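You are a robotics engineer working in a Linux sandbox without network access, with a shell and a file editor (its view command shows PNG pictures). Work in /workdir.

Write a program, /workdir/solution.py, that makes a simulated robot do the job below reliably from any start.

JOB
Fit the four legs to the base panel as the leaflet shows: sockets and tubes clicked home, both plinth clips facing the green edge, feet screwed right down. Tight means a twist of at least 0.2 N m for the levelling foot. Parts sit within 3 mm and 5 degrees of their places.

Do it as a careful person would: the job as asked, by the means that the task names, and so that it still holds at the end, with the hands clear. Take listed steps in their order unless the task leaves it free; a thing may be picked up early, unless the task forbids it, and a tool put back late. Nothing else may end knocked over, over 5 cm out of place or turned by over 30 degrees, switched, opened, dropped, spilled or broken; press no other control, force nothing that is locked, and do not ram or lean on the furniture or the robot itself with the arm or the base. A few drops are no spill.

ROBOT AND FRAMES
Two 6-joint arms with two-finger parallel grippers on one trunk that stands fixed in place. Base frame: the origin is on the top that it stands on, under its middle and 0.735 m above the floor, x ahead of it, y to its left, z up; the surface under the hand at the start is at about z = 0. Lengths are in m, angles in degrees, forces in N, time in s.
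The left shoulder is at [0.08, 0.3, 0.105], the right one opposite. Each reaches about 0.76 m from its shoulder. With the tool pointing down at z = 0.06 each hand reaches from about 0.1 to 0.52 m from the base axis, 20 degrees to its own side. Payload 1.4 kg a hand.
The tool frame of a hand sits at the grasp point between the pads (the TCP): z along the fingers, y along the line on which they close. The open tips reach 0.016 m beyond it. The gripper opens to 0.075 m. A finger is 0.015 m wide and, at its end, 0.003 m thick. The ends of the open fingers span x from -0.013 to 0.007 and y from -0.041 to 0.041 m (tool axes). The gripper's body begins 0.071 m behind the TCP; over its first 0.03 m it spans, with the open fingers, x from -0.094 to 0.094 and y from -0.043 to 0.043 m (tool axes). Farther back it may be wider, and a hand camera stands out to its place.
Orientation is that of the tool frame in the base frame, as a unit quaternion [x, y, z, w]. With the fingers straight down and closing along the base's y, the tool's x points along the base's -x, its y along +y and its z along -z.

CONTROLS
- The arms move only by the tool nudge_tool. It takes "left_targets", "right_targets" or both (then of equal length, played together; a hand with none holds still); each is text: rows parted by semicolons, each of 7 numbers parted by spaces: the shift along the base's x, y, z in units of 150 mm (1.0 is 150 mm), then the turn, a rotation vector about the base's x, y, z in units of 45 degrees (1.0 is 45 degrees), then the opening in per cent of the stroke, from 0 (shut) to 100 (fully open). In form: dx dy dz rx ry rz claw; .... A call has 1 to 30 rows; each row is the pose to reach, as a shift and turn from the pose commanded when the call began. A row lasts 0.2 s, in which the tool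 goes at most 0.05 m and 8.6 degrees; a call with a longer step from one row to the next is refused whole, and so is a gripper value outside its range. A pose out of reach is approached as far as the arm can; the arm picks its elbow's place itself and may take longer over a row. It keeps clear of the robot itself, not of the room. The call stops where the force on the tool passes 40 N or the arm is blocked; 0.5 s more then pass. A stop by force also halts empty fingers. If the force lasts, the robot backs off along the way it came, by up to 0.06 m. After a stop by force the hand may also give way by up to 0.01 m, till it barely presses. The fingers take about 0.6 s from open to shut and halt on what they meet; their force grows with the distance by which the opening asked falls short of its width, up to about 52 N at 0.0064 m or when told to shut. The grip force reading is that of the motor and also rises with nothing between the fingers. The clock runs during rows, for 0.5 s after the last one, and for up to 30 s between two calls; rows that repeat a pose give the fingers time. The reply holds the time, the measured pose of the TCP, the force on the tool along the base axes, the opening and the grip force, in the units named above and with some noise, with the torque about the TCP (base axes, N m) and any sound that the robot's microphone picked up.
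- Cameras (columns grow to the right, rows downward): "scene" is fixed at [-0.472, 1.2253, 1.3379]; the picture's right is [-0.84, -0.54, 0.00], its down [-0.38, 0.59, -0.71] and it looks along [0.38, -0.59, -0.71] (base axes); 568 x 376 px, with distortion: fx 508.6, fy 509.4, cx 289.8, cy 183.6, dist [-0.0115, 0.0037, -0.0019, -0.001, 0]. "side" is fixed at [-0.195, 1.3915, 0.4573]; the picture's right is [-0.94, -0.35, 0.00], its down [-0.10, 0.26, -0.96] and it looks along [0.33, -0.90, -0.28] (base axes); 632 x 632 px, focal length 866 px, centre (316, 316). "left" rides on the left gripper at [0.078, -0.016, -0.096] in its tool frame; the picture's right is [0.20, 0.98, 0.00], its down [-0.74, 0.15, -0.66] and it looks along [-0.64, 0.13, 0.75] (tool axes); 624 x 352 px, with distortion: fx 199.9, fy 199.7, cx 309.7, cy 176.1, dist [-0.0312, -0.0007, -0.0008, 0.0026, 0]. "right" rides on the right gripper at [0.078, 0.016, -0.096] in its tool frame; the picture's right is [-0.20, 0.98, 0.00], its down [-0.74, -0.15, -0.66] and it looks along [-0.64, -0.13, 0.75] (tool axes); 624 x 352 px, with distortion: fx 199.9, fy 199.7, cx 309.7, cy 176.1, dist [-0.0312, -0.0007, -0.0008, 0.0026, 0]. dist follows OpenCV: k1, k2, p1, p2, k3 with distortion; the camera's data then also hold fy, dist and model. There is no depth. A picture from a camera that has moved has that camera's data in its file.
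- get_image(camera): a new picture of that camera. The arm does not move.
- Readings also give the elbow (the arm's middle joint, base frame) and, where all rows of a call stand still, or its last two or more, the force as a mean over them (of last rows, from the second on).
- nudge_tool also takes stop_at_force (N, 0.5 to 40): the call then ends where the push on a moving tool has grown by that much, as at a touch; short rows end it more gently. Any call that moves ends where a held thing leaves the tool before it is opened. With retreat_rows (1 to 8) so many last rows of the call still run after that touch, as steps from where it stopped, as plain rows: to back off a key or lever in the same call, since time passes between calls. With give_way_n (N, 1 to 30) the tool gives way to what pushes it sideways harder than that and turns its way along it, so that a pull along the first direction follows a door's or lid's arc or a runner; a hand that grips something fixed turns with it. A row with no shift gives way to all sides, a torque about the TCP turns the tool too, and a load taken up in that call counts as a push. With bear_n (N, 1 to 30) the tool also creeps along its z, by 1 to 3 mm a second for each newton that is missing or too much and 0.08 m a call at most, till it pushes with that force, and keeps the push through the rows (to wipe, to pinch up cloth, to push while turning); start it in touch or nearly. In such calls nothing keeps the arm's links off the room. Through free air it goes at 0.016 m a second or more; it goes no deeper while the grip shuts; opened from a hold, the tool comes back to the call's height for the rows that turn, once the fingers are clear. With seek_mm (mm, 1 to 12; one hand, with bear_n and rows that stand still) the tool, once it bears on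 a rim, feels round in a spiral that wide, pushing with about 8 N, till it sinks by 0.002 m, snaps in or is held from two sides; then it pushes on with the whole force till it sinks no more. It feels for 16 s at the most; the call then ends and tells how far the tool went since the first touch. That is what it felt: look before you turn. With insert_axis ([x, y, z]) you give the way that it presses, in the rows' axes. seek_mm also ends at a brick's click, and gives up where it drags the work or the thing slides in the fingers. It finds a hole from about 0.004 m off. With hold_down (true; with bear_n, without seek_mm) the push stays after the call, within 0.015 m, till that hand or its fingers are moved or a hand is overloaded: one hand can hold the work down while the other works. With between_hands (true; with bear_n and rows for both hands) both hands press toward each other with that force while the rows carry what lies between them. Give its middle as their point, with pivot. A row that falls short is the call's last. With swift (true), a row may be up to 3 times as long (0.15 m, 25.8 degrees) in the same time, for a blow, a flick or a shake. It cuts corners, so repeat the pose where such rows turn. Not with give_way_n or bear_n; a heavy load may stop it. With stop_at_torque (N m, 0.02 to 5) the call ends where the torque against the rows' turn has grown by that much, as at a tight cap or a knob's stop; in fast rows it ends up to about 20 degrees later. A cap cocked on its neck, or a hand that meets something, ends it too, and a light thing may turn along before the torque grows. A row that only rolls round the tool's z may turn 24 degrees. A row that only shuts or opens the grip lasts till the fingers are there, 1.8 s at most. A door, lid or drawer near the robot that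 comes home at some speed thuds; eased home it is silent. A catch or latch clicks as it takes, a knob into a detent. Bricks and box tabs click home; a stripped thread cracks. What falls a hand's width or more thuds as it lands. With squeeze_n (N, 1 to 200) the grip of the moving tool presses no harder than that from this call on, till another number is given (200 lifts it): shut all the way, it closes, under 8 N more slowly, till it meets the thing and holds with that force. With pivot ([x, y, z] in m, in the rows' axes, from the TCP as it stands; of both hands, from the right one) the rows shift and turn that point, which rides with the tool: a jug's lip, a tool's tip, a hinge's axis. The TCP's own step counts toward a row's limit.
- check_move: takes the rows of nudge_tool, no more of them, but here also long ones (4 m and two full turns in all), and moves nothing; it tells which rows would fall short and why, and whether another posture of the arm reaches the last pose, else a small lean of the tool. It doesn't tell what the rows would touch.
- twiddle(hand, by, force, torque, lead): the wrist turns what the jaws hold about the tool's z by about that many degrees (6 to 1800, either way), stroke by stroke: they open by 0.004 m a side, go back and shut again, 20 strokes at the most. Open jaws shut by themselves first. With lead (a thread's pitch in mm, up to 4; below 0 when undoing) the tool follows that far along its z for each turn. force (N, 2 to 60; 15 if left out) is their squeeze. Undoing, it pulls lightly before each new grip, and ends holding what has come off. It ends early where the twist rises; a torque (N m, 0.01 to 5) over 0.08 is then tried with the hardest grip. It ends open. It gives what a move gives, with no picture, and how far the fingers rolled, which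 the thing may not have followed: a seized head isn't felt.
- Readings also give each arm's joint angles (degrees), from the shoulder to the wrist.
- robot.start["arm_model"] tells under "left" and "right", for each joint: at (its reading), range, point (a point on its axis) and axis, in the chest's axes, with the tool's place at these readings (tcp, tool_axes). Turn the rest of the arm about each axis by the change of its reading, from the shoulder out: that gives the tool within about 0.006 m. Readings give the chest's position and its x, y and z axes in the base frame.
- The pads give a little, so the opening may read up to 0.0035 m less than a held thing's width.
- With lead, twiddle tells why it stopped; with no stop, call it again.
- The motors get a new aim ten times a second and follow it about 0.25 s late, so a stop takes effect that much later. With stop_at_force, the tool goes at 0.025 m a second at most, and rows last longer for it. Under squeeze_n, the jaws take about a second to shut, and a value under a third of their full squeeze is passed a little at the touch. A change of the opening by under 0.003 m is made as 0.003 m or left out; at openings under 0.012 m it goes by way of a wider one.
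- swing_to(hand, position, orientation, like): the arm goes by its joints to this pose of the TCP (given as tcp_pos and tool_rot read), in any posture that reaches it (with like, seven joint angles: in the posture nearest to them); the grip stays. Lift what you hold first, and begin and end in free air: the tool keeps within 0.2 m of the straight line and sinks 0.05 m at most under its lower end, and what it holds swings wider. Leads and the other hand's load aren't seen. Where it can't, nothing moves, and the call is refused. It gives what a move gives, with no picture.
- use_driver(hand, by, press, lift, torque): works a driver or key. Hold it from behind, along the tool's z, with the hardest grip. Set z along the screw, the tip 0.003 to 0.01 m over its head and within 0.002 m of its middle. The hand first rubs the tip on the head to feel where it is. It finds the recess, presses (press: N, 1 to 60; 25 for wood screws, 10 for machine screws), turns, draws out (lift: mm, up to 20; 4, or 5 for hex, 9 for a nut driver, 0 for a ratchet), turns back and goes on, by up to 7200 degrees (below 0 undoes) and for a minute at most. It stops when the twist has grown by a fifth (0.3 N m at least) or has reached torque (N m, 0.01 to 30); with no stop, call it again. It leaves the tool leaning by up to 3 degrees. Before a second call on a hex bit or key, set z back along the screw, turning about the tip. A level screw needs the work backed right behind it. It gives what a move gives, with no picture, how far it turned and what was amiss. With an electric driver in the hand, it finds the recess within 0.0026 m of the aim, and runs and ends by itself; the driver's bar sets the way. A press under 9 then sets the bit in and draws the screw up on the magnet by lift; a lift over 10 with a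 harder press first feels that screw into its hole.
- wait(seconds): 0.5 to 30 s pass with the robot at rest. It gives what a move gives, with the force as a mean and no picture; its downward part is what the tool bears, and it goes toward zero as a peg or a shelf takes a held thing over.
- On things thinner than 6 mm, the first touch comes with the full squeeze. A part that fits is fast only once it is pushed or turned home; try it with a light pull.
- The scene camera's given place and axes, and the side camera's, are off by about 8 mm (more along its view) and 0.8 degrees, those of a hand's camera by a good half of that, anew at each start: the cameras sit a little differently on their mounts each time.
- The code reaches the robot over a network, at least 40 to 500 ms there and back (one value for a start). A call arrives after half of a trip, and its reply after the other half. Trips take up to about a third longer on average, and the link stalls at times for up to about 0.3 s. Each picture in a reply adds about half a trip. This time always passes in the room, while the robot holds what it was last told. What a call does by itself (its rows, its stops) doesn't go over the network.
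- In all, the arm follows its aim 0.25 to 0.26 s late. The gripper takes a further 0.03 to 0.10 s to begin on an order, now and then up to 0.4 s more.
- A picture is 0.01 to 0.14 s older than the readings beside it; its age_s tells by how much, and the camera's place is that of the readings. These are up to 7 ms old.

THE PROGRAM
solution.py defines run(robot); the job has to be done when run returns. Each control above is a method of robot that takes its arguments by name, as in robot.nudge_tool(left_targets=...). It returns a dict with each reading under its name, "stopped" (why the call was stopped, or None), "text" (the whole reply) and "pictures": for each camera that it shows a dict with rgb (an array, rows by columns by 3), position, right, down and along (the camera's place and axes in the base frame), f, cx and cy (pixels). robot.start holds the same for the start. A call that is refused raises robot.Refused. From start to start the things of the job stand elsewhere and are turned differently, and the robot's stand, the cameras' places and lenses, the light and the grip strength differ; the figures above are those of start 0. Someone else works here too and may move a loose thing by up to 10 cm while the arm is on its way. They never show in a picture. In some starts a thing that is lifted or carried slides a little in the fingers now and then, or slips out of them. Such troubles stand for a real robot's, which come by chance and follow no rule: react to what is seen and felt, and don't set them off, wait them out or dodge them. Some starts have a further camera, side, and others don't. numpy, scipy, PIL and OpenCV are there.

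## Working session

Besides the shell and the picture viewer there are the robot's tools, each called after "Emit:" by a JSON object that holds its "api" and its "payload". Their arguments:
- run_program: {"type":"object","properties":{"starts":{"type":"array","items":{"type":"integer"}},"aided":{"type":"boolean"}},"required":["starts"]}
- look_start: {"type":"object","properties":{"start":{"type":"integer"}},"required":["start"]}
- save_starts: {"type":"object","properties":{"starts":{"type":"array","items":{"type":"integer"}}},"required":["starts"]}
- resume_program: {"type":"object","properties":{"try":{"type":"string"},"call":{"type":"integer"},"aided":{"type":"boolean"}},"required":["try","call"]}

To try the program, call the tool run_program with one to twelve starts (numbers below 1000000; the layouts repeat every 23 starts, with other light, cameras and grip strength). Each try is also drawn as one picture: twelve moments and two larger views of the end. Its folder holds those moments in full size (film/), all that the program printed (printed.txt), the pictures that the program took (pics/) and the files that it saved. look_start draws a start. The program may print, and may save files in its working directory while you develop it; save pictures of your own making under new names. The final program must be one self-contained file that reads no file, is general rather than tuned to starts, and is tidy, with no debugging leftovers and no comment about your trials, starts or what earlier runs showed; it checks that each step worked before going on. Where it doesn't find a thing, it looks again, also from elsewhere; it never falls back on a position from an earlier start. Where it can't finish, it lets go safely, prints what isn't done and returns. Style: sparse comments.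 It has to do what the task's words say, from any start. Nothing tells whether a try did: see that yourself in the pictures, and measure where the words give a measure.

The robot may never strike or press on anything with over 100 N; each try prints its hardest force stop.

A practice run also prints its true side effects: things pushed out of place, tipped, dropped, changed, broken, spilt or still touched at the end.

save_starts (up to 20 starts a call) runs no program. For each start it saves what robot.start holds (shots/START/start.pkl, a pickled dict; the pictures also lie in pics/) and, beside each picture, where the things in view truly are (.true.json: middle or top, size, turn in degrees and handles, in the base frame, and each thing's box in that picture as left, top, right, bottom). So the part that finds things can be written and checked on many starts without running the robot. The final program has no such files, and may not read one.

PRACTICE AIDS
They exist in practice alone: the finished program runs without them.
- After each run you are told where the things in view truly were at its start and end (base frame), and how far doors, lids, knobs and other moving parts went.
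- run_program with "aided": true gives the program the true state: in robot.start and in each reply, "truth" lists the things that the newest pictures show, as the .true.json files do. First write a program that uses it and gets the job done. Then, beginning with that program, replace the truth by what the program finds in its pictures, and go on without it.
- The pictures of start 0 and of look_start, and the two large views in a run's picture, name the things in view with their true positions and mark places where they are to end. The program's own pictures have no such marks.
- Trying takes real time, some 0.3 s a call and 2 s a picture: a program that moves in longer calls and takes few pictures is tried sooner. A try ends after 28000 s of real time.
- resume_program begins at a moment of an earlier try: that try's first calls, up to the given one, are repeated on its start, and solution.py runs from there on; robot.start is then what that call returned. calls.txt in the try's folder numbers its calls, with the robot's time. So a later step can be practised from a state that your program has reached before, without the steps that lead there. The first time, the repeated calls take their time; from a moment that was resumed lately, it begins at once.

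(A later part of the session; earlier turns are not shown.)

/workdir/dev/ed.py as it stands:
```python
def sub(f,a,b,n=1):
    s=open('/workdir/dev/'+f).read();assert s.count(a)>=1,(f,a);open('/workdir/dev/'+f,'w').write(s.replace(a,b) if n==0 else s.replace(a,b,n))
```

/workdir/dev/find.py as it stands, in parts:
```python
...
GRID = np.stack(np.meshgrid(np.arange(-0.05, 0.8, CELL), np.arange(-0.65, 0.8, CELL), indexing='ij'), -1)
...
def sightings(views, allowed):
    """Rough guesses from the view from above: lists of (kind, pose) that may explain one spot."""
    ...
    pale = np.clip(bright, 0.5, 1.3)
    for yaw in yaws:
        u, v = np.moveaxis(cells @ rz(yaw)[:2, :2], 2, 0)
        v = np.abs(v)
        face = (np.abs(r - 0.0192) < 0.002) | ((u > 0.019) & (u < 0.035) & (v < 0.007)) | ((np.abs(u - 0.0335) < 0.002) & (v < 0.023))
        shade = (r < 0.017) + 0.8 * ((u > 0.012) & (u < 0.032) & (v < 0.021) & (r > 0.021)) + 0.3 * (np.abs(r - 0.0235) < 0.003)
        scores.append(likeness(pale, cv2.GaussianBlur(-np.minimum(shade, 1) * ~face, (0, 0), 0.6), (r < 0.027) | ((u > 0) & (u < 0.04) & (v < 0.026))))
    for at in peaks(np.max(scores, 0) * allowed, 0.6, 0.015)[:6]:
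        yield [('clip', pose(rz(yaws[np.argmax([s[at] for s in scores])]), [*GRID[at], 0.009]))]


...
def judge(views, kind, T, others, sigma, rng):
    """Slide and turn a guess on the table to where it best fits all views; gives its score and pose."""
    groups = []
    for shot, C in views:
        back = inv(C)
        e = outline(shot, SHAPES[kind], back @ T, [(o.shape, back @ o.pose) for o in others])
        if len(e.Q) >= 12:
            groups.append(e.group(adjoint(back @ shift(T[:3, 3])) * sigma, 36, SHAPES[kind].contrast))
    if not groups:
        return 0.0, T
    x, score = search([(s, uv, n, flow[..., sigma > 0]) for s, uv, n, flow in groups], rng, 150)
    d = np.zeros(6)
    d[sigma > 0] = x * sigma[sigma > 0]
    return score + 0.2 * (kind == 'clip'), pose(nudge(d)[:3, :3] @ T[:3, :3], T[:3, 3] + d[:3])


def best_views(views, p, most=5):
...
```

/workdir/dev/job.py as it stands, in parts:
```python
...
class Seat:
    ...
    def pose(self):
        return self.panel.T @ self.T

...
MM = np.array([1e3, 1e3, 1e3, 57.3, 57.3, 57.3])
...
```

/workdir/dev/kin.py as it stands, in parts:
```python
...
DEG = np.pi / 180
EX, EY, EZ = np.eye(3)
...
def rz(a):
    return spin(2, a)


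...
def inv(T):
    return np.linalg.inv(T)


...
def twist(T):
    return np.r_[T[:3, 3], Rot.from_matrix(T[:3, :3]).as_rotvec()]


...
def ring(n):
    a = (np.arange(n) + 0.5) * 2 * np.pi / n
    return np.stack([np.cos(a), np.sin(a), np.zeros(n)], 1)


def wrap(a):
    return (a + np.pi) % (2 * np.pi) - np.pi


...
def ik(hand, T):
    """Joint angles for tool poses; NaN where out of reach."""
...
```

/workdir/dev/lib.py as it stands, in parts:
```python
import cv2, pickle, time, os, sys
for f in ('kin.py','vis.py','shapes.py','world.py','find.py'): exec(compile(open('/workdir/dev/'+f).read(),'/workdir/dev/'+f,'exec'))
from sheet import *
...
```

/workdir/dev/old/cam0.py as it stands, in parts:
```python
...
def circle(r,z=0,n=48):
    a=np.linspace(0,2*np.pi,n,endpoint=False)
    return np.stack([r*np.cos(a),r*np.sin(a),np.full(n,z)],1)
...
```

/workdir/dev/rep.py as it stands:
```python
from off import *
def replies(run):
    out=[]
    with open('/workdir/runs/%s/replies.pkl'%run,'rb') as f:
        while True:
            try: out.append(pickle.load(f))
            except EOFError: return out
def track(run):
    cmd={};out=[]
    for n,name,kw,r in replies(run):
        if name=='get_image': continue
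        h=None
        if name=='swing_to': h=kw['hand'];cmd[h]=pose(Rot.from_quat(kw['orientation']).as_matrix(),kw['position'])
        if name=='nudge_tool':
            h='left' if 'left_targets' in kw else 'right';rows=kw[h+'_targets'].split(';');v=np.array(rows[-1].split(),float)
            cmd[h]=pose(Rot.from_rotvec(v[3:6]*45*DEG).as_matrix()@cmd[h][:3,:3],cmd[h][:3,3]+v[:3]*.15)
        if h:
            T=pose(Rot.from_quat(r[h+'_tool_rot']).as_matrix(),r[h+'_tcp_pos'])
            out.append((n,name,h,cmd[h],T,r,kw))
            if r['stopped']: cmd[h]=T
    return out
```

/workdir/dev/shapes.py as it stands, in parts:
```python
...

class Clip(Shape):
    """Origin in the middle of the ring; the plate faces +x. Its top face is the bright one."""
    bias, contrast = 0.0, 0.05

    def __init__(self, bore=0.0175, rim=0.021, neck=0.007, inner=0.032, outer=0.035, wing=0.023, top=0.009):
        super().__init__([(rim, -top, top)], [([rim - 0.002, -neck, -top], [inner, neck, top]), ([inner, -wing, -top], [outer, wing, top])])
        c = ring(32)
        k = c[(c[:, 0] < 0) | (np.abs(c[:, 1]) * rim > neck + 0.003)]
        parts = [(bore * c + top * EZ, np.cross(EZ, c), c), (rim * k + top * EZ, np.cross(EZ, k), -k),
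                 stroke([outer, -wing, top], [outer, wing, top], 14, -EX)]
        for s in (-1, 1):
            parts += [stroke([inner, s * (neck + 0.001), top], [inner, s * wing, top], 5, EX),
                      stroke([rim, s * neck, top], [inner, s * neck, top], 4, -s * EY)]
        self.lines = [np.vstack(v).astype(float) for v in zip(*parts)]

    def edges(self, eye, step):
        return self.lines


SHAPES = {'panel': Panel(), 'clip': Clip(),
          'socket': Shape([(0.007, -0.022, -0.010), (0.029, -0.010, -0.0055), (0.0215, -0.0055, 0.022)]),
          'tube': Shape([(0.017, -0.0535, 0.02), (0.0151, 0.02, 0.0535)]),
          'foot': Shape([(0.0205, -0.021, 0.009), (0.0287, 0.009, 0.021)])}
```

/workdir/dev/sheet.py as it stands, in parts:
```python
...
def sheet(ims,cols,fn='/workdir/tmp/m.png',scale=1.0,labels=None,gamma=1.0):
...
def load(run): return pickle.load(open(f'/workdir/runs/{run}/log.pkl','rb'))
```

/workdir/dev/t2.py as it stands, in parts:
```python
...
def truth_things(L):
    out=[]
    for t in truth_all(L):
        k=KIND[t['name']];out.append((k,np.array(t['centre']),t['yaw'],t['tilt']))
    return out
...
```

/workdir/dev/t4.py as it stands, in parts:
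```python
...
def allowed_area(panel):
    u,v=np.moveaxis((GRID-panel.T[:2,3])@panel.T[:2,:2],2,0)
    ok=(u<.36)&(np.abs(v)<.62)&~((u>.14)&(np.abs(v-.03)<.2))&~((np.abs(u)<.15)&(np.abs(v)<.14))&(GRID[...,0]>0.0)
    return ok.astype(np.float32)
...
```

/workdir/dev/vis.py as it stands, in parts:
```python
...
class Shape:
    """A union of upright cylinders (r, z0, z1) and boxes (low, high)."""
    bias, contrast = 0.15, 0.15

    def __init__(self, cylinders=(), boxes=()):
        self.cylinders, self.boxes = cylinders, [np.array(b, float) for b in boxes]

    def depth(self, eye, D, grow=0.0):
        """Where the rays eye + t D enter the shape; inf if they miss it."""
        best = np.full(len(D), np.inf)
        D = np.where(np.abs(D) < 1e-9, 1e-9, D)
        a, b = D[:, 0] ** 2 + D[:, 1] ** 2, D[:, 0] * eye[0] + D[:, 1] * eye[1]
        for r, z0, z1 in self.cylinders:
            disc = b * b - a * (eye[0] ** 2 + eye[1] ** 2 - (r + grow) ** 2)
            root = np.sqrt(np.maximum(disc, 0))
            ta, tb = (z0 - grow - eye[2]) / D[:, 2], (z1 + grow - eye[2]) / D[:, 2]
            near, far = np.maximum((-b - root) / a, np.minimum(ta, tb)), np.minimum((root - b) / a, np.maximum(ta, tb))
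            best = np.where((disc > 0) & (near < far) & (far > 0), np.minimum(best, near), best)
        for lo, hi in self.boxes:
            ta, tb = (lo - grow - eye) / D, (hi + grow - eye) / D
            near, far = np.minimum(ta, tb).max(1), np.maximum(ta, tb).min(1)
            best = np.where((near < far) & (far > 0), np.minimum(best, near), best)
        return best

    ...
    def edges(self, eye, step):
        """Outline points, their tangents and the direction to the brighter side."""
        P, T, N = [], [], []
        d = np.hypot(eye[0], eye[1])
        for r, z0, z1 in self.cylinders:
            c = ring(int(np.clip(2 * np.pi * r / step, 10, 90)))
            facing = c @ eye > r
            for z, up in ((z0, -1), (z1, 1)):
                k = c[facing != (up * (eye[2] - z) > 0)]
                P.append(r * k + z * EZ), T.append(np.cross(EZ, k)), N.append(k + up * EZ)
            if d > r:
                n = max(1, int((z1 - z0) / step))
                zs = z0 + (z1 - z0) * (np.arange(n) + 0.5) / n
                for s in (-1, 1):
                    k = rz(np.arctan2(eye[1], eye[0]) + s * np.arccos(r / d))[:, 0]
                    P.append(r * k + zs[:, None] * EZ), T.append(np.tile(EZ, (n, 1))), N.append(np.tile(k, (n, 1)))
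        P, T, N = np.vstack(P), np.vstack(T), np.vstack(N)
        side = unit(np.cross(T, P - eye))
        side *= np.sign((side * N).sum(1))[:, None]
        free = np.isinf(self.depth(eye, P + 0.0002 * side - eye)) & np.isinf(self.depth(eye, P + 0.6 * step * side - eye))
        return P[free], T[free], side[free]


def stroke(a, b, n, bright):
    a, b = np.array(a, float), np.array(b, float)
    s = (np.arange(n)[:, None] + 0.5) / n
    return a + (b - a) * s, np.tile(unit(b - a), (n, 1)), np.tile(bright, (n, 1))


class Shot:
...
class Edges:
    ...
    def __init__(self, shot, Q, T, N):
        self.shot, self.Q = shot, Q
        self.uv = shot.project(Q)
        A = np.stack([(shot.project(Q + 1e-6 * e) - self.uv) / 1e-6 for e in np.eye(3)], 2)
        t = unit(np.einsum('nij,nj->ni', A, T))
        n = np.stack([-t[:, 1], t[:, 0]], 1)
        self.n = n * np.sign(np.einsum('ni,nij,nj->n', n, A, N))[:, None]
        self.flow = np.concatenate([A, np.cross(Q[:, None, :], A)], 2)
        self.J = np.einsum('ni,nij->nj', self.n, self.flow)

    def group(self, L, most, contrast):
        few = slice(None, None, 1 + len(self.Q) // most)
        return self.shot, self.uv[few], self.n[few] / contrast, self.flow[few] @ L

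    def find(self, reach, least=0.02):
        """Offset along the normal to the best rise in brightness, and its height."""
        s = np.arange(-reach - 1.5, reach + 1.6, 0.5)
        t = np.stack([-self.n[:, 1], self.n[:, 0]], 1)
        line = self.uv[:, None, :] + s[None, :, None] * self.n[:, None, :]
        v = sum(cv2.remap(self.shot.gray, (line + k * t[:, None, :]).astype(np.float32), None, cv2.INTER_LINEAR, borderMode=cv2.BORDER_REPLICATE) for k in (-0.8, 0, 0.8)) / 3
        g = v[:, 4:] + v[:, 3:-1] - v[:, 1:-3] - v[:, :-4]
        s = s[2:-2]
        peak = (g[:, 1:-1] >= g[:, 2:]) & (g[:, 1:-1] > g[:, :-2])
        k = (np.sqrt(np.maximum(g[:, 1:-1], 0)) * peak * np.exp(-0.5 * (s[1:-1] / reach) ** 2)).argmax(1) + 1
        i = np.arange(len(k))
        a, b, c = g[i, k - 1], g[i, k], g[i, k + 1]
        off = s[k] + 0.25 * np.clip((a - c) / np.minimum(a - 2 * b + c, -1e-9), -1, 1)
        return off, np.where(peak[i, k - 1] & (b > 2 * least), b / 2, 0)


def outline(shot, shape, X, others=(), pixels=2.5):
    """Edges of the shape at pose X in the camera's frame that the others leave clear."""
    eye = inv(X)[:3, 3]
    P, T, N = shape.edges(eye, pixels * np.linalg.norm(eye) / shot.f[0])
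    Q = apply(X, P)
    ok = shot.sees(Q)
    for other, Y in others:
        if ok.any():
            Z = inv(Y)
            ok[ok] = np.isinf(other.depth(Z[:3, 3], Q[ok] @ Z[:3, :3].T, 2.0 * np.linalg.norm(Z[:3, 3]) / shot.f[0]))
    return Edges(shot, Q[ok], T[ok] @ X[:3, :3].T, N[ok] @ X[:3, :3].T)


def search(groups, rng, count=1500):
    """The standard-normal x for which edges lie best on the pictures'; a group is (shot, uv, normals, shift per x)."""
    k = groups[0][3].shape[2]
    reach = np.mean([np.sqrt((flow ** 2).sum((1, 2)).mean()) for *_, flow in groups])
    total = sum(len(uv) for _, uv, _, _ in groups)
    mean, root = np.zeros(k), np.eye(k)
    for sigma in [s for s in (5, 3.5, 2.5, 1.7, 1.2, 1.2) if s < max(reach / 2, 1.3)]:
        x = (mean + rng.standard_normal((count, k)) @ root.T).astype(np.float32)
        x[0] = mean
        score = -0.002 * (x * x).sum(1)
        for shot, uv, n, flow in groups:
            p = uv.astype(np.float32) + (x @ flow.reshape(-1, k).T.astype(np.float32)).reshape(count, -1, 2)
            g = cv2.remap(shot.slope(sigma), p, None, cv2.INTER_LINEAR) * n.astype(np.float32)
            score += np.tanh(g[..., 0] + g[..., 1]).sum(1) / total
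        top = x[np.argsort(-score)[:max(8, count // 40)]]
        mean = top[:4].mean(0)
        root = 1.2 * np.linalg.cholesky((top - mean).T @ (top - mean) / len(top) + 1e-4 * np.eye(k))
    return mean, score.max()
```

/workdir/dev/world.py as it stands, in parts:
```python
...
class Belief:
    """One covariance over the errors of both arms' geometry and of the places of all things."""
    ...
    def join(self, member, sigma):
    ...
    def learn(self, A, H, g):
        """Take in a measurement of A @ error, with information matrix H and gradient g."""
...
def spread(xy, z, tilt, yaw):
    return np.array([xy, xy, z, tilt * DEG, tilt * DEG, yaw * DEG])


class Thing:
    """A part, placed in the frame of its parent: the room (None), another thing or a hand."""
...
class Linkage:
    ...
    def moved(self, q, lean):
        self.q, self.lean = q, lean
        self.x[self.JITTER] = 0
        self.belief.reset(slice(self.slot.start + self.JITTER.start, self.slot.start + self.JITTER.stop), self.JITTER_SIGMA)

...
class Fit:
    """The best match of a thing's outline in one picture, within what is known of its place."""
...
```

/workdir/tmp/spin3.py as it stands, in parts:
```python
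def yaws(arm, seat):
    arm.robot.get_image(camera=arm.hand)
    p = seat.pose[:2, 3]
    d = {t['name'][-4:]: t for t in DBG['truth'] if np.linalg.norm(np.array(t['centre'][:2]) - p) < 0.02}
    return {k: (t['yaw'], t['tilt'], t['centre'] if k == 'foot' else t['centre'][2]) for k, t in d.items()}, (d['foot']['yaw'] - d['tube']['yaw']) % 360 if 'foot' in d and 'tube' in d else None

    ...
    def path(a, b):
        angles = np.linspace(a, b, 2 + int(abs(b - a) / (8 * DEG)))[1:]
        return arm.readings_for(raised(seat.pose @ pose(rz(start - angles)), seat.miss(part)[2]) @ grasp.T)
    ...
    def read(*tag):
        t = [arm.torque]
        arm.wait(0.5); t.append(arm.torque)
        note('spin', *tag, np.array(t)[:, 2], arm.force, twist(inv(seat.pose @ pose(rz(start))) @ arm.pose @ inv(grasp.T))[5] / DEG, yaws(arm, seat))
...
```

```bash
cd /workdir/dev; export OMP_NUM_THREADS=1 OPENBLAS_NUM_THREADS=1; (for r in 13_3 13_5 13_12 14_0 14_1 14_2; do python3 replay.py $r; done > /tmp/replay.log 2>&1 &) ; cp shapes.py old/shapes_a.py; cp vis.py old/vis_a.py; python3 - <<'E'
from ed import sub
sub('vis.py','''    """A union of upright cylinders (r, z0, z1) and boxes (low, high)."""
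    bias, contrast = 0.15, 0.15
''','''    """A union of upright cylinders (r, z0, z1) and boxes (low, high)."""
    bias, contrast, bore, dark = 0.15, 0.15, 0.0, True
''')
sub('vis.py','''            best = np.where((disc > 0) & (near < far) & (far > 0), np.minimum(best, near), best)
''','''            if self.bore:
                root = np.sqrt(np.maximum(b * b - a * (eye[0] ** 2 + eye[1] ** 2 - (self.bore - grow) ** 2), 0))
                near = np.where(np.abs(a * near + b) < root, (root - b) / a, near)
            best = np.where((disc > 0) & (near < far) & (far > 0), np.minimum(best, near), best)
''')
sub('vis.py','''"""Outline points, their tangents and the direction to the brighter side."""''','''"""Outline points, their tangents and the direction to the brighter side, which is zero where it may be either."""''')
sub('vis.py','''        self.n = n * np.sign(np.einsum('ni,nij,nj->n', n, A, N))[:, None]
''','''        self.n, self.either = np.where(np.einsum('ni,nij,nj->n', n, A, N)[:, None] < 0, -n, n), ~N.any(1)
''')
sub('vis.py','''self.n[few] / contrast, self.flow[few] @ L''','''self.n[few] / contrast, self.either[few], self.flow[few] @ L''')
sub('vis.py','''        s = s[2:-2]
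''','''        s, g = s[2:-2], np.where(self.either[:, None], np.abs(g), g)
''')
sub('vis.py','''            ok[ok] = np.isinf(other.depth(Z[:3, 3], Q[ok] @ Z[:3, :3].T, 2.0 * np.linalg.norm(Z[:3, 3]) / shot.f[0]))
''','''            depth = other.depth(Z[:3, 3], Q[ok] @ Z[:3, :3].T, 2.0 * np.linalg.norm(Z[:3, 3]) / shot.f[0])
            ok[ok] = np.isinf(depth) if other.dark == shape.dark else depth > 1
''')
sub('vis.py','''(shot, uv, normals, shift per x)''','''(shot, uv, normals, either, shift per x)''')
sub('vis.py','''    k = groups[0][3].shape[2]''','''    k = groups[0][-1].shape[2]''')
sub('vis.py','''    total = sum(len(uv) for _, uv, _, _ in groups)''','''    total = sum(len(group[1]) for group in groups)''')
sub('vis.py','''        for shot, uv, n, flow in groups:''','''        for shot, uv, n, either, flow in groups:''')
sub('vis.py','''            score += np.tanh(g[..., 0] + g[..., 1]).sum(1) / total''','''            g = np.tanh(g[..., 0] + g[..., 1])
            score += np.where(either, 1.3 * np.abs(g) - 0.3, g).sum(1) / total''')
sub('find.py','''[(s, uv, n, flow[..., sigma > 0]) for s, uv, n, flow in groups]''','''[(*group, flow[..., sigma > 0]) for *group, flow in groups]''')
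s=open('shapes.py').read()
a=s.index('class Clip');b=s.index('SHAPES =')
s=s[:a]+'''class Clip(Shape):
    """Origin in the middle of the ring; the plate faces +x. It is grey, and its top face is the brightest."""
    bias, contrast, bore, dark = 0.0, 0.05, 0.0175, False

    def __init__(self, rim=0.021, neck=0.007, inner=0.032, outer=0.035, wing=0.023, top=0.009):
        super().__init__([(rim, -top, top)], [([rim - 0.002, -neck, -top], [inner, neck, top]), ([inner, -wing, -top], [outer, wing, top])])
        c = ring(30)
        k = c[(c[:, 0] < 0) | (np.abs(c[:, 1]) * rim > neck + 0.002)]
        parts = [(self.bore * c, np.cross(EZ, c), c), (rim * k, np.cross(EZ, k), -k), stroke([outer, -wing, 0], [outer, wing, 0], 14, -EX)]
        for s in (-1, 1):
            parts += [stroke([inner, s * (neck + 0.001), 0], [inner, s * wing, 0], 5, EX), stroke([rim, s * neck, 0], [inner, s * neck, 0], 4, -s * EY)]
        self.lines = [np.vstack(v).astype(float) for v in zip(*parts)]

    def edges(self, eye, step):
        (rim, _, top), (low, high) = self.cylinders[0], self.boxes[1]
        P, T, N = self.lines
        facing = (((eye - P) * N).sum(1) < 0)[:, None]
        parts = [(P + top * EZ, T, N * facing), ((P - top * EZ)[facing[:, 0]], T[facing[:, 0]], 0 * N[facing[:, 0]])]
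        corners = [np.array([x, y, 0]) for x in (low[0], high[0]) for y in (low[1], high[1])]
        corners += [rim * rz(np.arctan2(eye[1], eye[0]) + s * np.arccos(min(rim / np.hypot(*eye[:2]), 1)))[:, 0] for s in (-1, 1)]
        parts += [stroke(c - 0.8 * top * EZ, c + 0.8 * top * EZ, 5, 0 * EZ) for c in corners if np.hypot(*eye[:2]) > 0.4 * eye[2]]
        P, T, N = (np.vstack(v) for v in zip(*parts))
        free = self.depth(eye, P - eye, -0.0001) > 1
        return P[free], T[free], N[free]


'''+s[b:]
open('shapes.py','w').write(s)
E
cat > t23.py <<'E'
from off import *
from sheet import sheet
def dots(im,uv,col,scale,r=10):
    for u in uv: cv2.circle(im,tuple(np.round(((u+0.5)*scale-0.5)*16).astype(int).tolist()),r,col,-1,cv2.LINE_AA,4)
class Cam:
    def __init__(s,C,B): s.camera,s.belief=C,B
    def jacobian(s,camera=False): return np.zeros((6,Belief.size))
def fit_view(v,kind,sig=spread(.002,.001,1.5,3),near=None):
    shot=Shot(v['pic']);shot.hidden=v['hidden'];B=Belief();things=[Thing(k,T) for k,T,_ in v['things'] if k!='panel']
    c=[t for t in things if t.kind==kind]
    if not c: return
    t=min(c,key=lambda t:np.linalg.norm(t.T[:3,3]-v['C'][:3,3]));B.join(t,sig)
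    f=Fit(shot,Cam(v['C'],B),t,[o for o in things if o is not t],np.random.default_rng(0));f.shot=shot;f.T0=t.T
    if f.count: B.learn(f.A,f.H,f.g);f.d=twist(inv(f.T0)@t.T)*MM;f.sd=np.sqrt(np.diag(B.P)[:6])*MM
    return f
def draw(f,sc=4,w=50):
    im=cv2.resize(f.shot.rgb,None,fx=sc,fy=sc,interpolation=cv2.INTER_CUBIC)
    dots(im,f.edges.uv[f.good],(0,255,0),sc,20);dots(im,f.edges.uv[~f.good],(255,0,0),sc,20)
    c=np.clip(f.edges.uv.mean(0).astype(int),w,[624-w,352-w])
    return im[(c[1]-w)*sc:(c[1]+w)*sc,(c[0]-w)*sc:(c[0]+w)*sc]
if __name__=='__main__':
    V=pickle.load(open('/tmp/views_%s.pkl'%sys.argv[1],'rb'));ims=[];labs=[]
    for n in map(int,sys.argv[2].split(',')):
        f=fit_view(V[n-1],'clip')
        if f and f.count: print(n,f.count,'%.2f %.1f'%(f.quality,f.surprise),f.d,f.sd);ims.append(draw(f,3,62));labs.append(n)
    sheet(ims,4,labels=labs,gamma=.8)
E
python3 t23.py 13_7 101,102,103,104,105,106,108,110,112,117,120,123
```

```text
101 129 0.82 0.8 [-0.14  0.08  0.12 -0.86  0.71 -0.23] [0.18 0.23 0.84 0.71 0.84 0.54]
102 149 0.84 0.2 [-0.01  0.03 -0.13 -0.15 -0.02 -0.28] [0.13 0.31 0.74 0.57 0.7  0.32]
103 92 0.74 1.3 [-0.34  0.09 -0.21  0.16  1.66  1.72] [0.2  0.23 0.94 0.97 1.11 0.89]
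104 141 0.79 1.2 [-0.71 -0.15 -0.99  0.28 -0.71  0.04] [0.19 0.29 0.33 0.32 0.39 0.27]
105 126 0.69 0.4 [-0.33 -0.7   0.11 -0.09 -0.15 -0.24] [0.16 0.19 0.12 0.2  0.26 0.24]
106 97 0.71 1.3 [-1.17 -0.24  0.5   0.22  1.49  0.37] [0.24 0.21 0.13 0.17 0.27 0.37]
108 96 0.74 0.6 [ 0.52  0.13  0.32  0.58 -0.3   0.53] [0.23 0.16 0.13 0.29 0.17 0.29]
110 102 0.66 0.4 [ 0.01  0.38  0.07  0.42 -0.39 -0.09] [0.25 0.17 0.14 0.28 0.16 0.31]
112 74 0.62 0.5 [-0.06 -0.09 -0.1  -0.45 -0.45  0.61] [0.24 0.3  0.21 0.4  0.37 0.5 ]
117 65 0.71 1.1 [-0.21 -0.28  0.76 -0.8   0.77  1.06] [0.22 0.22 0.28 0.32 0.47 0.35]
120 64 0.73 1.2 [-0.24 -0.3   0.81 -0.62  0.94  1.09] [0.22 0.22 0.28 0.32 0.46 0.35]
123 80 0.76 3.4 [ 1.03  0.56 -3.11 -0.74  1.87  0.18] [0.3  0.13 0.45 0.43 0.46 0.28]
```

View /workdir/tmp/m.png

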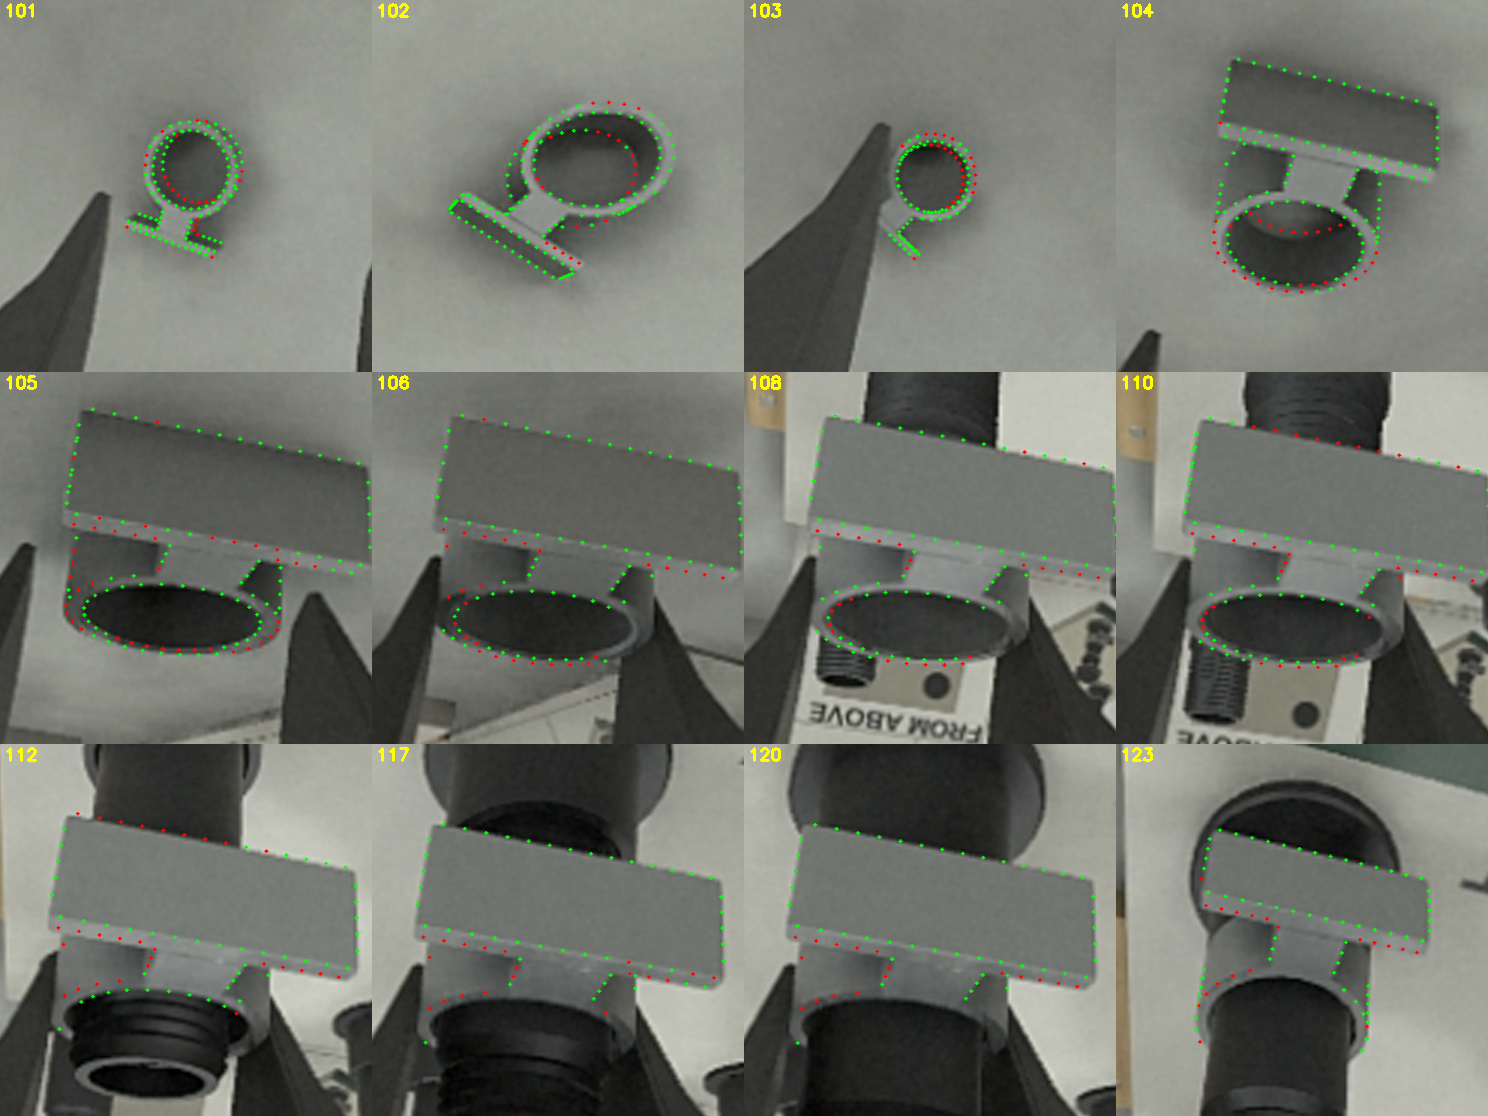

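```bash
cd /workdir/dev; export OMP_NUM_THREADS=1 OPENBLAS_NUM_THREADS=1; cat > t24.py <<'E'
from t23 import *
import off
V=pickle.load(open('/tmp/views_13_7.pkl','rb'));V=[V[n-1] for n in (101,102,103,104,105,106,108,110,112,117,120,123)]
P=dict(bore=.0175,rim=.021,neck=.007,inner=.032,outer=.035,wing=.023,top=.009)
def score(P):
    Clip.bore=P['bore'];SHAPES['clip']=Clip(**{k:v for k,v in P.items() if k!='bore'});s=[];q=[]
    for v in V:
        f=fit_view(v,'clip',spread(.0012,.0012,1,1.5))
        o,r=f.edges.find(2.0);s.append((np.minimum(r/.08,1)*np.exp(-.5*(o/.45)**2)).mean());q.append(f.quality)
    return np.mean(s),np.mean(q)
best=score(P);print(best)
for step in (.0005,.0005,.00025,.00025):
    for k in P:
        for d in (step,-step):
            while True:
                Q=dict(P);Q[k]+=d;s=score(Q)
                if s[0]>best[0]+1e-4: best,P=s,Q
                else: break
    print(best,{k:round(v*1e3,2) for k,v in P.items()})
E
time python3 t24.py; cat /tmp/replay.log
```

```text
(np.float64(0.5656396114460958), np.float64(0.7271876886140546))
(np.float64(0.7234293355209588), np.float64(0.8568502513955246)) {'bore': 18.0, 'rim': 21.5, 'neck': 7.0, 'inner': 31.0, 'outer': 35.0, 'wing': 23.5, 'top': 9.0}
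(np.float64(0.727155044470261), np.float64(0.844660807256727)) {'bore': 18.0, 'rim': 21.5, 'neck': 7.0, 'inner': 30.5, 'outer': 35.0, 'wing': 23.5, 'top': 9.0}
(np.float64(0.7365147764172865), np.float64(0.8580591902732401)) {'bore': 17.75, 'rim': 21.5, 'neck': 7.0, 'inner': 30.75, 'outer': 35.0, 'wing': 23.5, 'top': 9.0}
(np.float64(0.7365147764172865), np.float64(0.8580591902732401)) {'bore': 17.75, 'rim': 21.5, 'neck': 7.0, 'inner': 30.75, 'outer': 35.0, 'wing': 23.5, 'top': 9.0}
Not done: gave up: None
76
real	0m16.324s
user	0m15.845s
sys	0m0.289s
```

```bash
cd /workdir/dev; export OMP_NUM_THREADS=1 OPENBLAS_NUM_THREADS=1; python3 - <<'E'
from ed import sub
sub('shapes.py','0.0, 0.05, 0.0175, False','0.0, 0.05, 0.0178, False')
sub('shapes.py','rim=0.021, neck=0.007, inner=0.032, outer=0.035, wing=0.023','rim=0.0213, neck=0.007, inner=0.031, outer=0.035, wing=0.0235')
E
cat > t25.py <<'E'
from t4 import *
for n in map(int,sys.argv[1:]):
    L,B,links,shots,panel=pickle.load(open('/tmp/cal%d.pkl'%n,'rb'))
    views=[]
    for s in shots: s.link.moved(s.q,s.lean);views.append((s,s.link.camera))
    rng=np.random.default_rng(0);out=''
    T=[t for t in truth_things(L) if t[0]=='clip']
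    for gs in sightings(views,allowed_area(panel)):
        if gs[0][0]!='clip': continue
        U=gs[0][1];near=best_views(views,U[:3,3]);t=min(T,key=lambda t:np.linalg.norm(t[1]-U[:3,3]));d=np.linalg.norm(t[1]-U[:3,3])
        sc=[]
        for k in range(8):
            s,W=judge(near[:3],'clip',U@pose(rz(k*45*DEG)),[],spread(.005,0,0,12),rng);s,W=judge(near,'clip',W,[],spread(.002,0,0,6),rng);sc.append((s-.2,twist(W)[5]/DEG))
        b=max(sc);others=max(s for s,y in sc if abs(wrap((y-b[1])*DEG))>.3)
        out+=' | %s %.2f/%.2f first %.2f'%('T%+.0f'%(wrap((b[1]-t[2])*DEG)/DEG) if d<.025 else 'F',b[0],others,sc[0][0])
    print(n,len(T),out,flush=True)
E
time python3 t25.py 0 1 2 3 4 5 6 7 8 9 10 11
```

```text
0 2  | T-90 0.79/0.71 first 0.79 | T-91 0.85/0.67 first 0.85 | F 0.51/0.51 first 0.45 | F 0.45/0.40 first 0.38
1 2  | T-86 0.81/0.67 first 0.81 | T-88 0.78/0.65 first 0.78
2 2  | T-89 0.87/0.68 first 0.64 | T-90 0.83/0.63 first 0.83
3 2  | T-88 0.82/0.66 first 0.82 | T-93 0.85/0.69 first 0.85 | F 0.54/0.52 first 0.47
4 2  | T-89 0.86/0.69 first 0.86 | T-88 0.87/0.71 first 0.87 | F 0.27/0.25 first 0.25 | F 0.28/0.28 first 0.27
5 2  | T-89 0.81/0.73 first 0.81 | T-91 0.85/0.74 first 0.62 | F 0.57/0.55 first 0.54 | F 0.53/0.50 first 0.47
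6 2  | T-94 0.75/0.64 first 0.75 | T-92 0.82/0.63 first 0.82 | F 0.25/0.24 first 0.19
7 2  | T-87 0.82/0.69 first 0.82 | T-91 0.86/0.69 first 0.86 | F 0.26/0.26 first 0.22
8 2  | T-93 0.88/0.75 first 0.88 | T-93 0.83/0.71 first 0.83 | F 0.38/0.36 first 0.36
9 2  | T-92 0.78/0.71 first 0.78 | T-92 0.80/0.69 first 0.80 | F 0.56/0.53 first 0.46
10 2  | T-90 0.83/0.66 first 0.83 | T-87 0.82/0.65 first 0.82 | F 0.49/0.42 first 0.34
11 2  | T-91 0.80/0.68 first 0.80 | T-87 0.72/0.60 first 0.55 | F 0.57/0.55 first 0.49 | F 0.58/0.56 first 0.51
real	0m25.452s
user	0m22.307s
sys	0m1.551s
```

```bash
cd /workdir/dev; python3 - <<'E'
from ed import sub
sub('find.py',"""        yield [('clip', pose(rz(yaws[np.argmax([s[at] for s in scores])]), [*GRID[at], 0.009]))]""","""        yield [('clip', pose(rz(yaws[np.argmax([s[at] for s in scores])] + a), [*GRID[at], 0.009])) for a in np.arange(0, 360, 45) * DEG]""")
sub('find.py',"score + 0.2 * (kind == 'clip')","score - 0.08 * (kind == 'clip')")
E
cd ../runs; for r in 013_start* 014_start*; do echo "== $r $(tail -1 $r/notes.txt)"; grep -E "TROUBLE|crash|said|gone" $r/notes.txt | grep -v "heard: snap'\]$" | cut -c1-170 | awk '{k=$3$4$5$6; if(c[k]++<2)print}' | head -12; done
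```

```text
== 013_start12 677 #503 end 
568 #415 TROUBLE the tube has moved
627 #464 TROUBLE the left arm: out of reach
630 #467 TROUBLE the left arm: out of reach
660 #488 TROUBLE the fingers missed the tube
677 #503 crash Traceback (most recent call last):
== 013_start3 494 #301 end 
430 #264 TROUBLE the tube has moved
460 #279 TROUBLE the left arm: out of reach
466 #283 TROUBLE the left arm: out of reach
== 013_start5 672 #464 end 
565 #386 said ['heard: snap', 'stopped in row 5 (left hand): the arm was blocked; the commanded pose is now the measured one']
565 #386 TROUBLE the left arm: stopped in row 5 (left hand): the arm was blocked; the commanded pose is now the measured one
623 #427 TROUBLE the fingers missed the tube
672 #464 crash Traceback (most recent call last):
== 013_start7 816 #548 end 
436 #286 said ['stopped in row 6 (right hand): the arm was blocked; the commanded pose is now the measured one']
436 #286 TROUBLE the right arm: stopped in row 6 (right hand): the arm was blocked; the commanded pose is now the measured one
686 #453 TROUBLE the clip has moved
787 #534 TROUBLE no clip can be reached
791 #536 TROUBLE no clip can be reached
== 014_start0 
== 014_start1 
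== 014_start2 
== 014_start3 tail: cannot open '014_start0/notes.txt' for reading: No such file or directory
grep: 014_start0/notes.txt: No such file or directory
tail: cannot open '014_start1/notes.txt' for reading: No such file or directory
grep: 014_start1/notes.txt: No such file or directory
tail: cannot open '014_start2/notes.txt' for reading: No such file or directory
grep: 014_start2/notes.txt: No such file or directory
tail: cannot open '014_start3/notes.txt' for reading: No such file or directory
grep: 014_start3/notes.txt: No such file or directory
```

```bash
cd /workdir/dev; export OMP_NUM_THREADS=1; cat > t26.py <<'E'
from rep import *
import os
rows=[]
for run in sorted(os.listdir('/workdir/runs')):
    if not os.path.exists('/workdir/runs/%s/replies.pkl'%run) or run[:3] in('014',): continue
    try: tr=track(run)
    except KeyError: continue
    for n,name,h,C,T,r,kw in tr:
        d=np.linalg.norm(C[:3,3]-T[:3,3]);a=Rot.from_matrix(C[:3,:3]@T[:3,:3].T).magnitude()/DEG
        if r['stopped'] or d>.06 or a>12: rows.append((a,d,run[1:],n,str(r['stopped'])[:40],r[h+'_force'],(ik(h,C)-ik(h,T))/DEG,len(kw.get(h+'_targets','').split(';'))))
rows.sort(key=lambda r:-r[0])
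for r in rows[:26]: print('%.1f %.3f'%r[:2],*r[2:])
E
python3 t26.py; grep -h "blocked" ../runs/01[5-9]*/notes.txt | cut -c1-150
```

```text
60.4 0.135 13_start12 475 None [-1.1, 0.7, 0.8] [ 42.62  24.55 -52.21  37.1   60.46  75.31] 25
59.4 0.004 18_start7 622 stopped in row 3 (right hand): the torqu [-2.0, 0.5, -1.5] [ 11.6  -16.46  27.07 -33.43  48.83  57.39] 17
55.6 0.005 18_start7 635 stopped in row 3 (right hand): the torqu [-2.9, -0.3, 0.1] [ 11.38 -13.73  22.87 -27.98  47.08  52.52] 16
35.0 0.171 12_start12 283 stopped in row 10 (left hand): the arm w [-0.3, -1.1, 2.5] [-0.06  9.66  6.35  3.16 29.26  0.5 ] 10
32.4 0.129 13_start5 386 stopped in row 5 (left hand): the arm wa [-1.8, 0.5, 1.2] [-0.23  6.2   5.2  -1.35 30.77  0.29] 5
31.2 0.174 12_start5 290 stopped in row 9 (right hand): the arm w [-2.4, 1.1, 0.1] [ 0.03 10.36  4.87  6.58 22.44  0.02] 9
28.1 0.129 17_start7 665 stopped in row 7 (right hand): the arm w [-0.1, 0.6, 1.8] [ 0.67  5.95  5.32 15.02  6.92  2.34] 7
27.4 0.108 13_start5 385 None [1.6, -0.5, 25.7] [-0.19  5.08  3.84 -0.42 26.12  0.02] 5
26.8 0.130 12_start12 282 None [-0.2, 0.3, 24.3] [-0.03  7.38  4.31  3.07 22.33  0.17] 9
26.7 0.121 13_start7 360 None [1.7, -1.0, 21.7] [ 0.06  5.72  5.12 13.27 11.33  0.14] 4
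26.7 0.118 13_start5 339 None [0.6, -0.3, 22.0] [  0.15   6.02   5.18  10.4  -15.63  -0.07] 6
26.6 0.117 13_start12 336 None [-1.3, 0.3, 22.6] [-0.23  5.84  4.35  4.09 22.36  0.29] 6
25.9 0.128 13_start7 286 stopped in row 6 (right hand): the arm w [0.1, 0.0, 1.0] [-0.05  5.58  4.15 15.81  4.73 -0.05] 6
25.5 0.141 12_start7 99 stopped in row 7 (right hand): the arm w [0.8, 1.2, 3.2] [-0.17 11.76  7.16  6.6   0.69 -0.56] 8
25.0 0.113 13_start7 359 None [0.4, -0.4, 21.0] [ 0.09  5.85  4.36 12.56 10.42 -0.04] 6
24.2 0.122 13_start12 290 None [-1.3, 0.9, 23.8] [ 0.07  6.93  4.18 -1.18 21.95  0.41] 5
24.0 0.114 13_start7 310 None [1.3, 0.3, 23.8] [0.19 7.83 6.18 9.57 4.34 0.08] 5
23.9 0.144 12_start3 176 stopped in row 5 (right hand): the arm w [0.2, 1.1, 3.4] [-0.09 12.81  7.2   3.81 -1.11 -0.31] 7
23.6 0.144 12_start3 249 stopped in row 4 (right hand): the arm w [-0.4, 0.6, 2.7] [-0.06 12.61  7.58  3.34 -0.96 -0.3 ] 7
23.5 0.136 12_start3 103 stopped in row 7 (right hand): the arm w [0.7, 0.2, 3.8] [-0.14 11.56  6.95  4.99 -0.87  0.49] 7
23.4 0.103 13_start7 405 None [0.1, 1.0, 25.8] [ 0.03  5.49  3.87 -1.39 22.   -0.23] 5
23.3 0.094 13_start5 384 None [2.1, -0.3, 21.8] [-0.24  4.88  3.22 -0.25 22.01 -0.02] 5
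23.2 0.131 12_start5 289 None [-0.5, 0.2, 19.8] [-0.01  7.42  4.21  4.12 16.77  0.37] 8
23.1 0.110 13_start12 404 None [-1.5, -1.0, 22.0] [-0.13  6.1   4.5   7.09 15.07 -0.19] 6
22.7 0.134 12_start3 324 stopped in row 7 (right hand): the arm w [-0.1, 0.9, 3.8] [ 0.09 11.6   6.94  4.05 -0.36 -0.73] 7
22.6 0.134 12_start3 398 stopped in row 7 (right hand): the arm w [0.6, 1.2, 4.7] [ 0.   11.45  7.15  3.93 -0.21 -0.7 ] 7
1534 #665 said ['stopped in row 7 (right hand): the arm was blocked; the commanded pose is now the measured one']
1444 #629 said ['stopped in row 9 (right hand): the arm was blocked; the commanded pose is now the measured one']
1444 #629 spin stopped the right arm: stopped in row 9 (right hand): the arm was blocked; the commanded pose is now the measured one
```

```bash
cd /workdir/runs; grep -v -E "align|fits" 015_start7/notes.txt | cut -c1-170 | head -34; cat ../tmp/spin3.py; grep -v -E "align|fits" 019_start7/notes.txt | cut -c1-190 | tail -22
```

```text
787 #534 checkpoint 
787 #534 choose [[0.3 0.3 0.5 19.7]]
787 #534 reach right foot [0.427 -0.209 0.021] tilt 40
787 #534 travel left [95.0 -15.0 100.0 80.0 0.0 0.0] None
787 #534 TROUBLE the left arm found no clear way
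801 #536 choose [[0.3 0.3 0.5 19.7]]
801 #536 reach right foot [0.427 -0.209 0.021] tilt 40
801 #536 travel left [95.0 -15.0 100.0 80.0 0.0 0.0] None
801 #536 TROUBLE the left arm found no clear way
815 #538 choose [[0.3 0.3 0.5 19.7]]
815 #538 reach right foot [0.427 -0.209 0.021] tilt 40
815 #538 travel left [95.0 -15.0 100.0 80.0 0.0 0.0] None
815 #538 TROUBLE the left arm found no clear way
828 #540 choose [[0.3 0.3 0.5 19.7]]
828 #540 reach right foot [0.427 -0.209 0.021] tilt 40
828 #540 travel left [95.0 -15.0 100.0 80.0 0.0 0.0] None
828 #540 TROUBLE the left arm found no clear way
841 #542 choose [[0.3 0.3 0.5 19.7]]
841 #542 reach right foot [0.427 -0.209 0.021] tilt 40
841 #542 travel left [95.0 -15.0 100.0 80.0 0.0 0.0] None
841 #542 TROUBLE the left arm found no clear way
855 #544 choose [[0.3 0.3 0.5 19.7]]
855 #544 reach right foot [0.427 -0.209 0.021] tilt 40
855 #544 travel left [95.0 -15.0 100.0 80.0 0.0 0.0] None
855 #544 TROUBLE the left arm found no clear way
868 #546 choose [[0.3 0.3 0.5 19.7]]
868 #546 reach right foot [0.427 -0.209 0.021] tilt 40
868 #546 travel left [95.0 -15.0 100.0 80.0 0.0 0.0] None
868 #546 TROUBLE the left arm found no clear way
881 #548 end 
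def yaws(arm, seat):
    arm.robot.get_image(camera=arm.hand)
    p = seat.pose[:2, 3]
    d = {t['name'][-4:]: t for t in DBG['truth'] if np.linalg.norm(np.array(t['centre'][:2]) - p) < 0.02}
    return {k: (t['yaw'], t['tilt'], t['centre'] if k == 'foot' else t['centre'][2]) for k, t in d.items()}, (d['foot']['yaw'] - d['tube']['yaw']) % 360 if 'foot' in d and 'tube' in d else None

def work(self):
    for arm in self.arms:
        arm.take(arm.robot.start); arm.in_step = False; arm.aim = arm.q; arm.opening = arm.width
    seat = [s for s in self.seats if s.kind == 'foot'][0]
    seat.below = [s.part for s in self.seats if s.hole == seat.hole and s.done]
    part = min((p for p in self.parts if p.kind == 'foot'), key=lambda p: np.linalg.norm(p.T[:2, 3] - [0.427, -0.209]))
    part.attach(self.panel); part.T = raised(seat.T, -0.001); part.below = seat.below; seat.part = part
    self.belief.reset(part.slot, spread(0.001, 0.001, 1, 1))
    arm = self.arms[1]; grasp = GRASPS['foot'][-1]
    start, length = 270 * DEG, 110 * DEG
    self.reach(arm, part, grasp, pose(rz(start)))
    def path(a, b):
        angles = np.linspace(a, b, 2 + int(abs(b - a) / (8 * DEG)))[1:]
        return arm.readings_for(raised(seat.pose @ pose(rz(start - angles)), seat.miss(part)[2]) @ grasp.T)
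    def go(a, b, speed=0.9, push=(0, 0, 0), **options):
        Q0 = path(a * DEG, b * DEG)
        dq = Q0[-1] - path((b - np.sign(b - a) * 8) * DEG, (b - np.sign(b - a) * 7.9) * DEG)[-1]
        Q = [arm.pushing(q + arm.friction(q) * np.tanh(dq / (0.4 * DEG)), part.pose[:3, 3], np.array(push, float)) for q in Q0]
        try:
            arm.play(arm.rows(Q, speed), **options)
        except Stopped as e:
            note('spin stopped', e)
    def read(*tag):
        t = [arm.torque]
        arm.wait(0.5); t.append(arm.torque)
        note('spin', *tag, np.array(t)[:, 2], arm.force, twist(inv(seat.pose @ pose(rz(start))) @ arm.pose @ inv(grasp.T))[5] / DEG, yaws(arm, seat))
    def again(at):
        go(at - 1, at, 0.3)
        arm.grip(STROKE)
        arm.follow(path(at * DEG, 0))
        self.observe(arm, [part])
        arm.align(np.eye(4), raised(seat.pose @ pose(rz(start)), seat.miss(part)[2]) @ grasp.T, np.r_[0.002, 0.002, 0.0015, 3 * DEG, 3 * DEG, 5 * DEG])
    arm.grip(0.0, 52)
    go(0, 6); read('free')
    for f in (2, 4, 6):
        go(5.9, 6, 0.3, (0, 0, -f)); read('press', f)
    for a in range(6, 36, 4):
        go(a, a + 4, 0.3, (0, 0, -6)); read('turn', 6)
    for a in range(38, 68, 10):
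        go(a, a + 10, 0.3, (0, 0, 3)); read('pull', 3)
    for a in range(68, 100, 4):
        go(a, a + 4, 0.3, (0, 0, -9)); read('turn', 9)
    again(100)
    arm.grip(0.0, 52)
    for a in range(0, 100, 20):
        go(a, a + 20, 0.3, (0, 0, -14)); read('turn', 14)
    again(100)
    arm.grip(0.0, 52)
    for push in ((0, 6, -4), (0, -6, -4), (-7, 0, -4), (0, 10, -4), (0, 0, -4)):
        a = (a + 20) % 100
        go(a, a + 20, 0.3, push); read('side', push)
    again(100)
Job.work = work
1394 #589 spin pull 3 [0.22 0.23] [-1.1 -1.9 -5.0] -67.23 ({'cket': (-91.0, 0, 0.029), 'tube': (-21.0, 0, 0.077), 'foot': (90.0, 0, [0.455, -0.02, 0.122])}, 111.0)
1398 #592 spin turn 9 [0.22 0.21] [-0.2 -1.4 7.8] -71.6 ({'cket': (-96.0, 0, 0.028), 'tube': (-26.0, 0, 0.077), 'foot': (85.0, 0, [0.455, -0.021, 0.122])}, 111.0)
1401 #595 spin turn 9 [0.2 0.22] [-0.6 -1.8 7.8] -75.36 ({'cket': (-100.0, 0, 0.028), 'tube': (-30.0, 0, 0.077), 'foot': (81.0, 0, [0.455, -0.02, 0.122])}, 111.0)
1404 #598 spin turn 9 [0.23 0.21] [-0.6 -1.2 8.0] -79.04 ({'cket': (-103.0, 0, 0.028), 'tube': (-33.0, 0, 0.077), 'foot': (77.0, 0, [0.455, -0.02, 0.122])}, 110.0)
1406 #601 spin turn 9 [0.34 0.22] [-0.6 -2.1 7.9] -83.35 ({'cket': (-106.0, 0, 0.028), 'tube': (-36.0, 0, 0.077), 'foot': (73.0, 0, [0.455, -0.02, 0.122])}, 109.0)
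1409 #604 spin turn 9 [0.32 0.21] [-0.1 -1.6 8.1] -87.46 ({'cket': (-109.0, 0, 0.028), 'tube': (-39.0, 0, 0.077), 'foot': (69.0, 0, [0.455, -0.021, 0.122])}, 108.0)
1412 #607 spin turn 9 [0.3 0.25] [-0.9 -2.3 8.1] -91.2 ({'cket': (-113.0, 0, 0.028), 'tube': (-43.0, 0, 0.077), 'foot': (65.0, 0, [0.455, -0.02, 0.122])}, 108.0)
1415 #610 spin turn 9 [0.32 0.24] [-0.6 -2.5 8.1] -95.46 ({'cket': (-117.0, 0, 0.028), 'tube': (-47.0, 0, 0.077), 'foot': (61.0, 0, [0.455, -0.02, 0.122])}, 108.0)
1418 #613 spin turn 9 [0.32 0.23] [-1.0 -2.4 8.0] -99.4 ({'cket': (-121.0, 0, 0.028), 'tube': (-51.0, 0, 0.077), 'foot': (57.0, 0, [0.455, -0.02, 0.122])}, 108.0)
1437 #625 spin turn 14 [0.31 0.27] [1.8 0.1 13.8] -19.19 ({'cket': (-131.0, 1, 0.028), 'tube': (-61.0, 1, 0.077), 'foot': (39.0, 1, [0.453, -0.021, 0.122])}, 100.0)
1441 #628 spin turn 14 [0.28 0.25] [2.0 0.4 13.4] -38.8 ({'cket': (-151.0, 0, 0.028), 'tube': (-81.0, 1, 0.077), 'foot': (19.0, 1, [0.454, -0.02, 0.122])}, 100.0)
1444 #629 said ['stopped in row 9 (right hand): the arm was blocked; the commanded pose is now the measured one']
1444 #629 spin stopped the right arm: stopped in row 9 (right hand): the arm was blocked; the commanded pose is now the measured one
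1445 #631 spin turn 14 [0.13 0.04] [-0.62 -1.0 0.42] -58.3 ({'cket': (-171.0, 1, 0.028), 'tube': (-101.0, 1, 0.077), 'foot': (-1.0, 1, [0.455, -0.019, 0.122])}, 100.0)
1451 #634 spin turn 14 [0.3 0.27] [-1.5 -2.0 14.3] -78.69 ({'cket': (169.0, 1, 0.028), 'tube': (-121.0, 1, 0.077), 'foot': (-21.0, 1, [0.456, -0.019, 0.122])}, 100.0)
1455 #637 spin turn 14 [0.33 0.23] [-1.0 -1.8 14.0] -98.83 ({'cket': (149.0, 1, 0.029), 'tube': (-141.0, 1, 0.077), 'foot': (-41.0, 1, [0.456, -0.019, 0.122])}, 100.0)
1473 #649 spin side (0, 6, -4) [0.38 0.22] [2.7 -4.5 4.8] -17.73 ({'cket': (130.0, 1, 0.029), 'tube': (-160.0, 2, 0.077), 'foot': (-60.0, 2, [0.455, -0.018, 0.122])}, 100.0)
1479 #652 spin side (0, -6, -4) [0.3 0.28] [1.5 4.2 5.6] -39.78 ({'cket': (109.0, 1, 0.028), 'tube': (179.0, 1, 0.077), 'foot': (-81.0, 1, [0.455, -0.023, 0.122])}, 100.0)
1483 #655 spin side (-7, 0, -4) [0.31 0.25] [4.8 -0.9 7.1] -57.41 ({'cket': (91.0, 0, 0.028), 'tube': (161.0, 0, 0.077), 'foot': (-99.0, 0, [0.454, -0.021, 0.122])}, 100.0)
1488 #658 spin side (0, 10, -4) [0.3 0.26] [-0.9 -9.2 3.6] -75.59 ({'cket': (73.0, 1, 0.028), 'tube': (142.0, 1, 0.077), 'foot': (-117.0, 1, [0.455, -0.017, 0.122])}, 101.0)
1493 #661 spin side (0, 0, -4) [0.23 0.2] [-1.3 -2.2 3.9] -98.47 ({'cket': (50.0, 1, 0.028), 'tube': (120.0, 1, 0.077), 'foot': (-140.0, 1, [0.455, -0.021, 0.122])}, 100.0)
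1504 #668 end 
```

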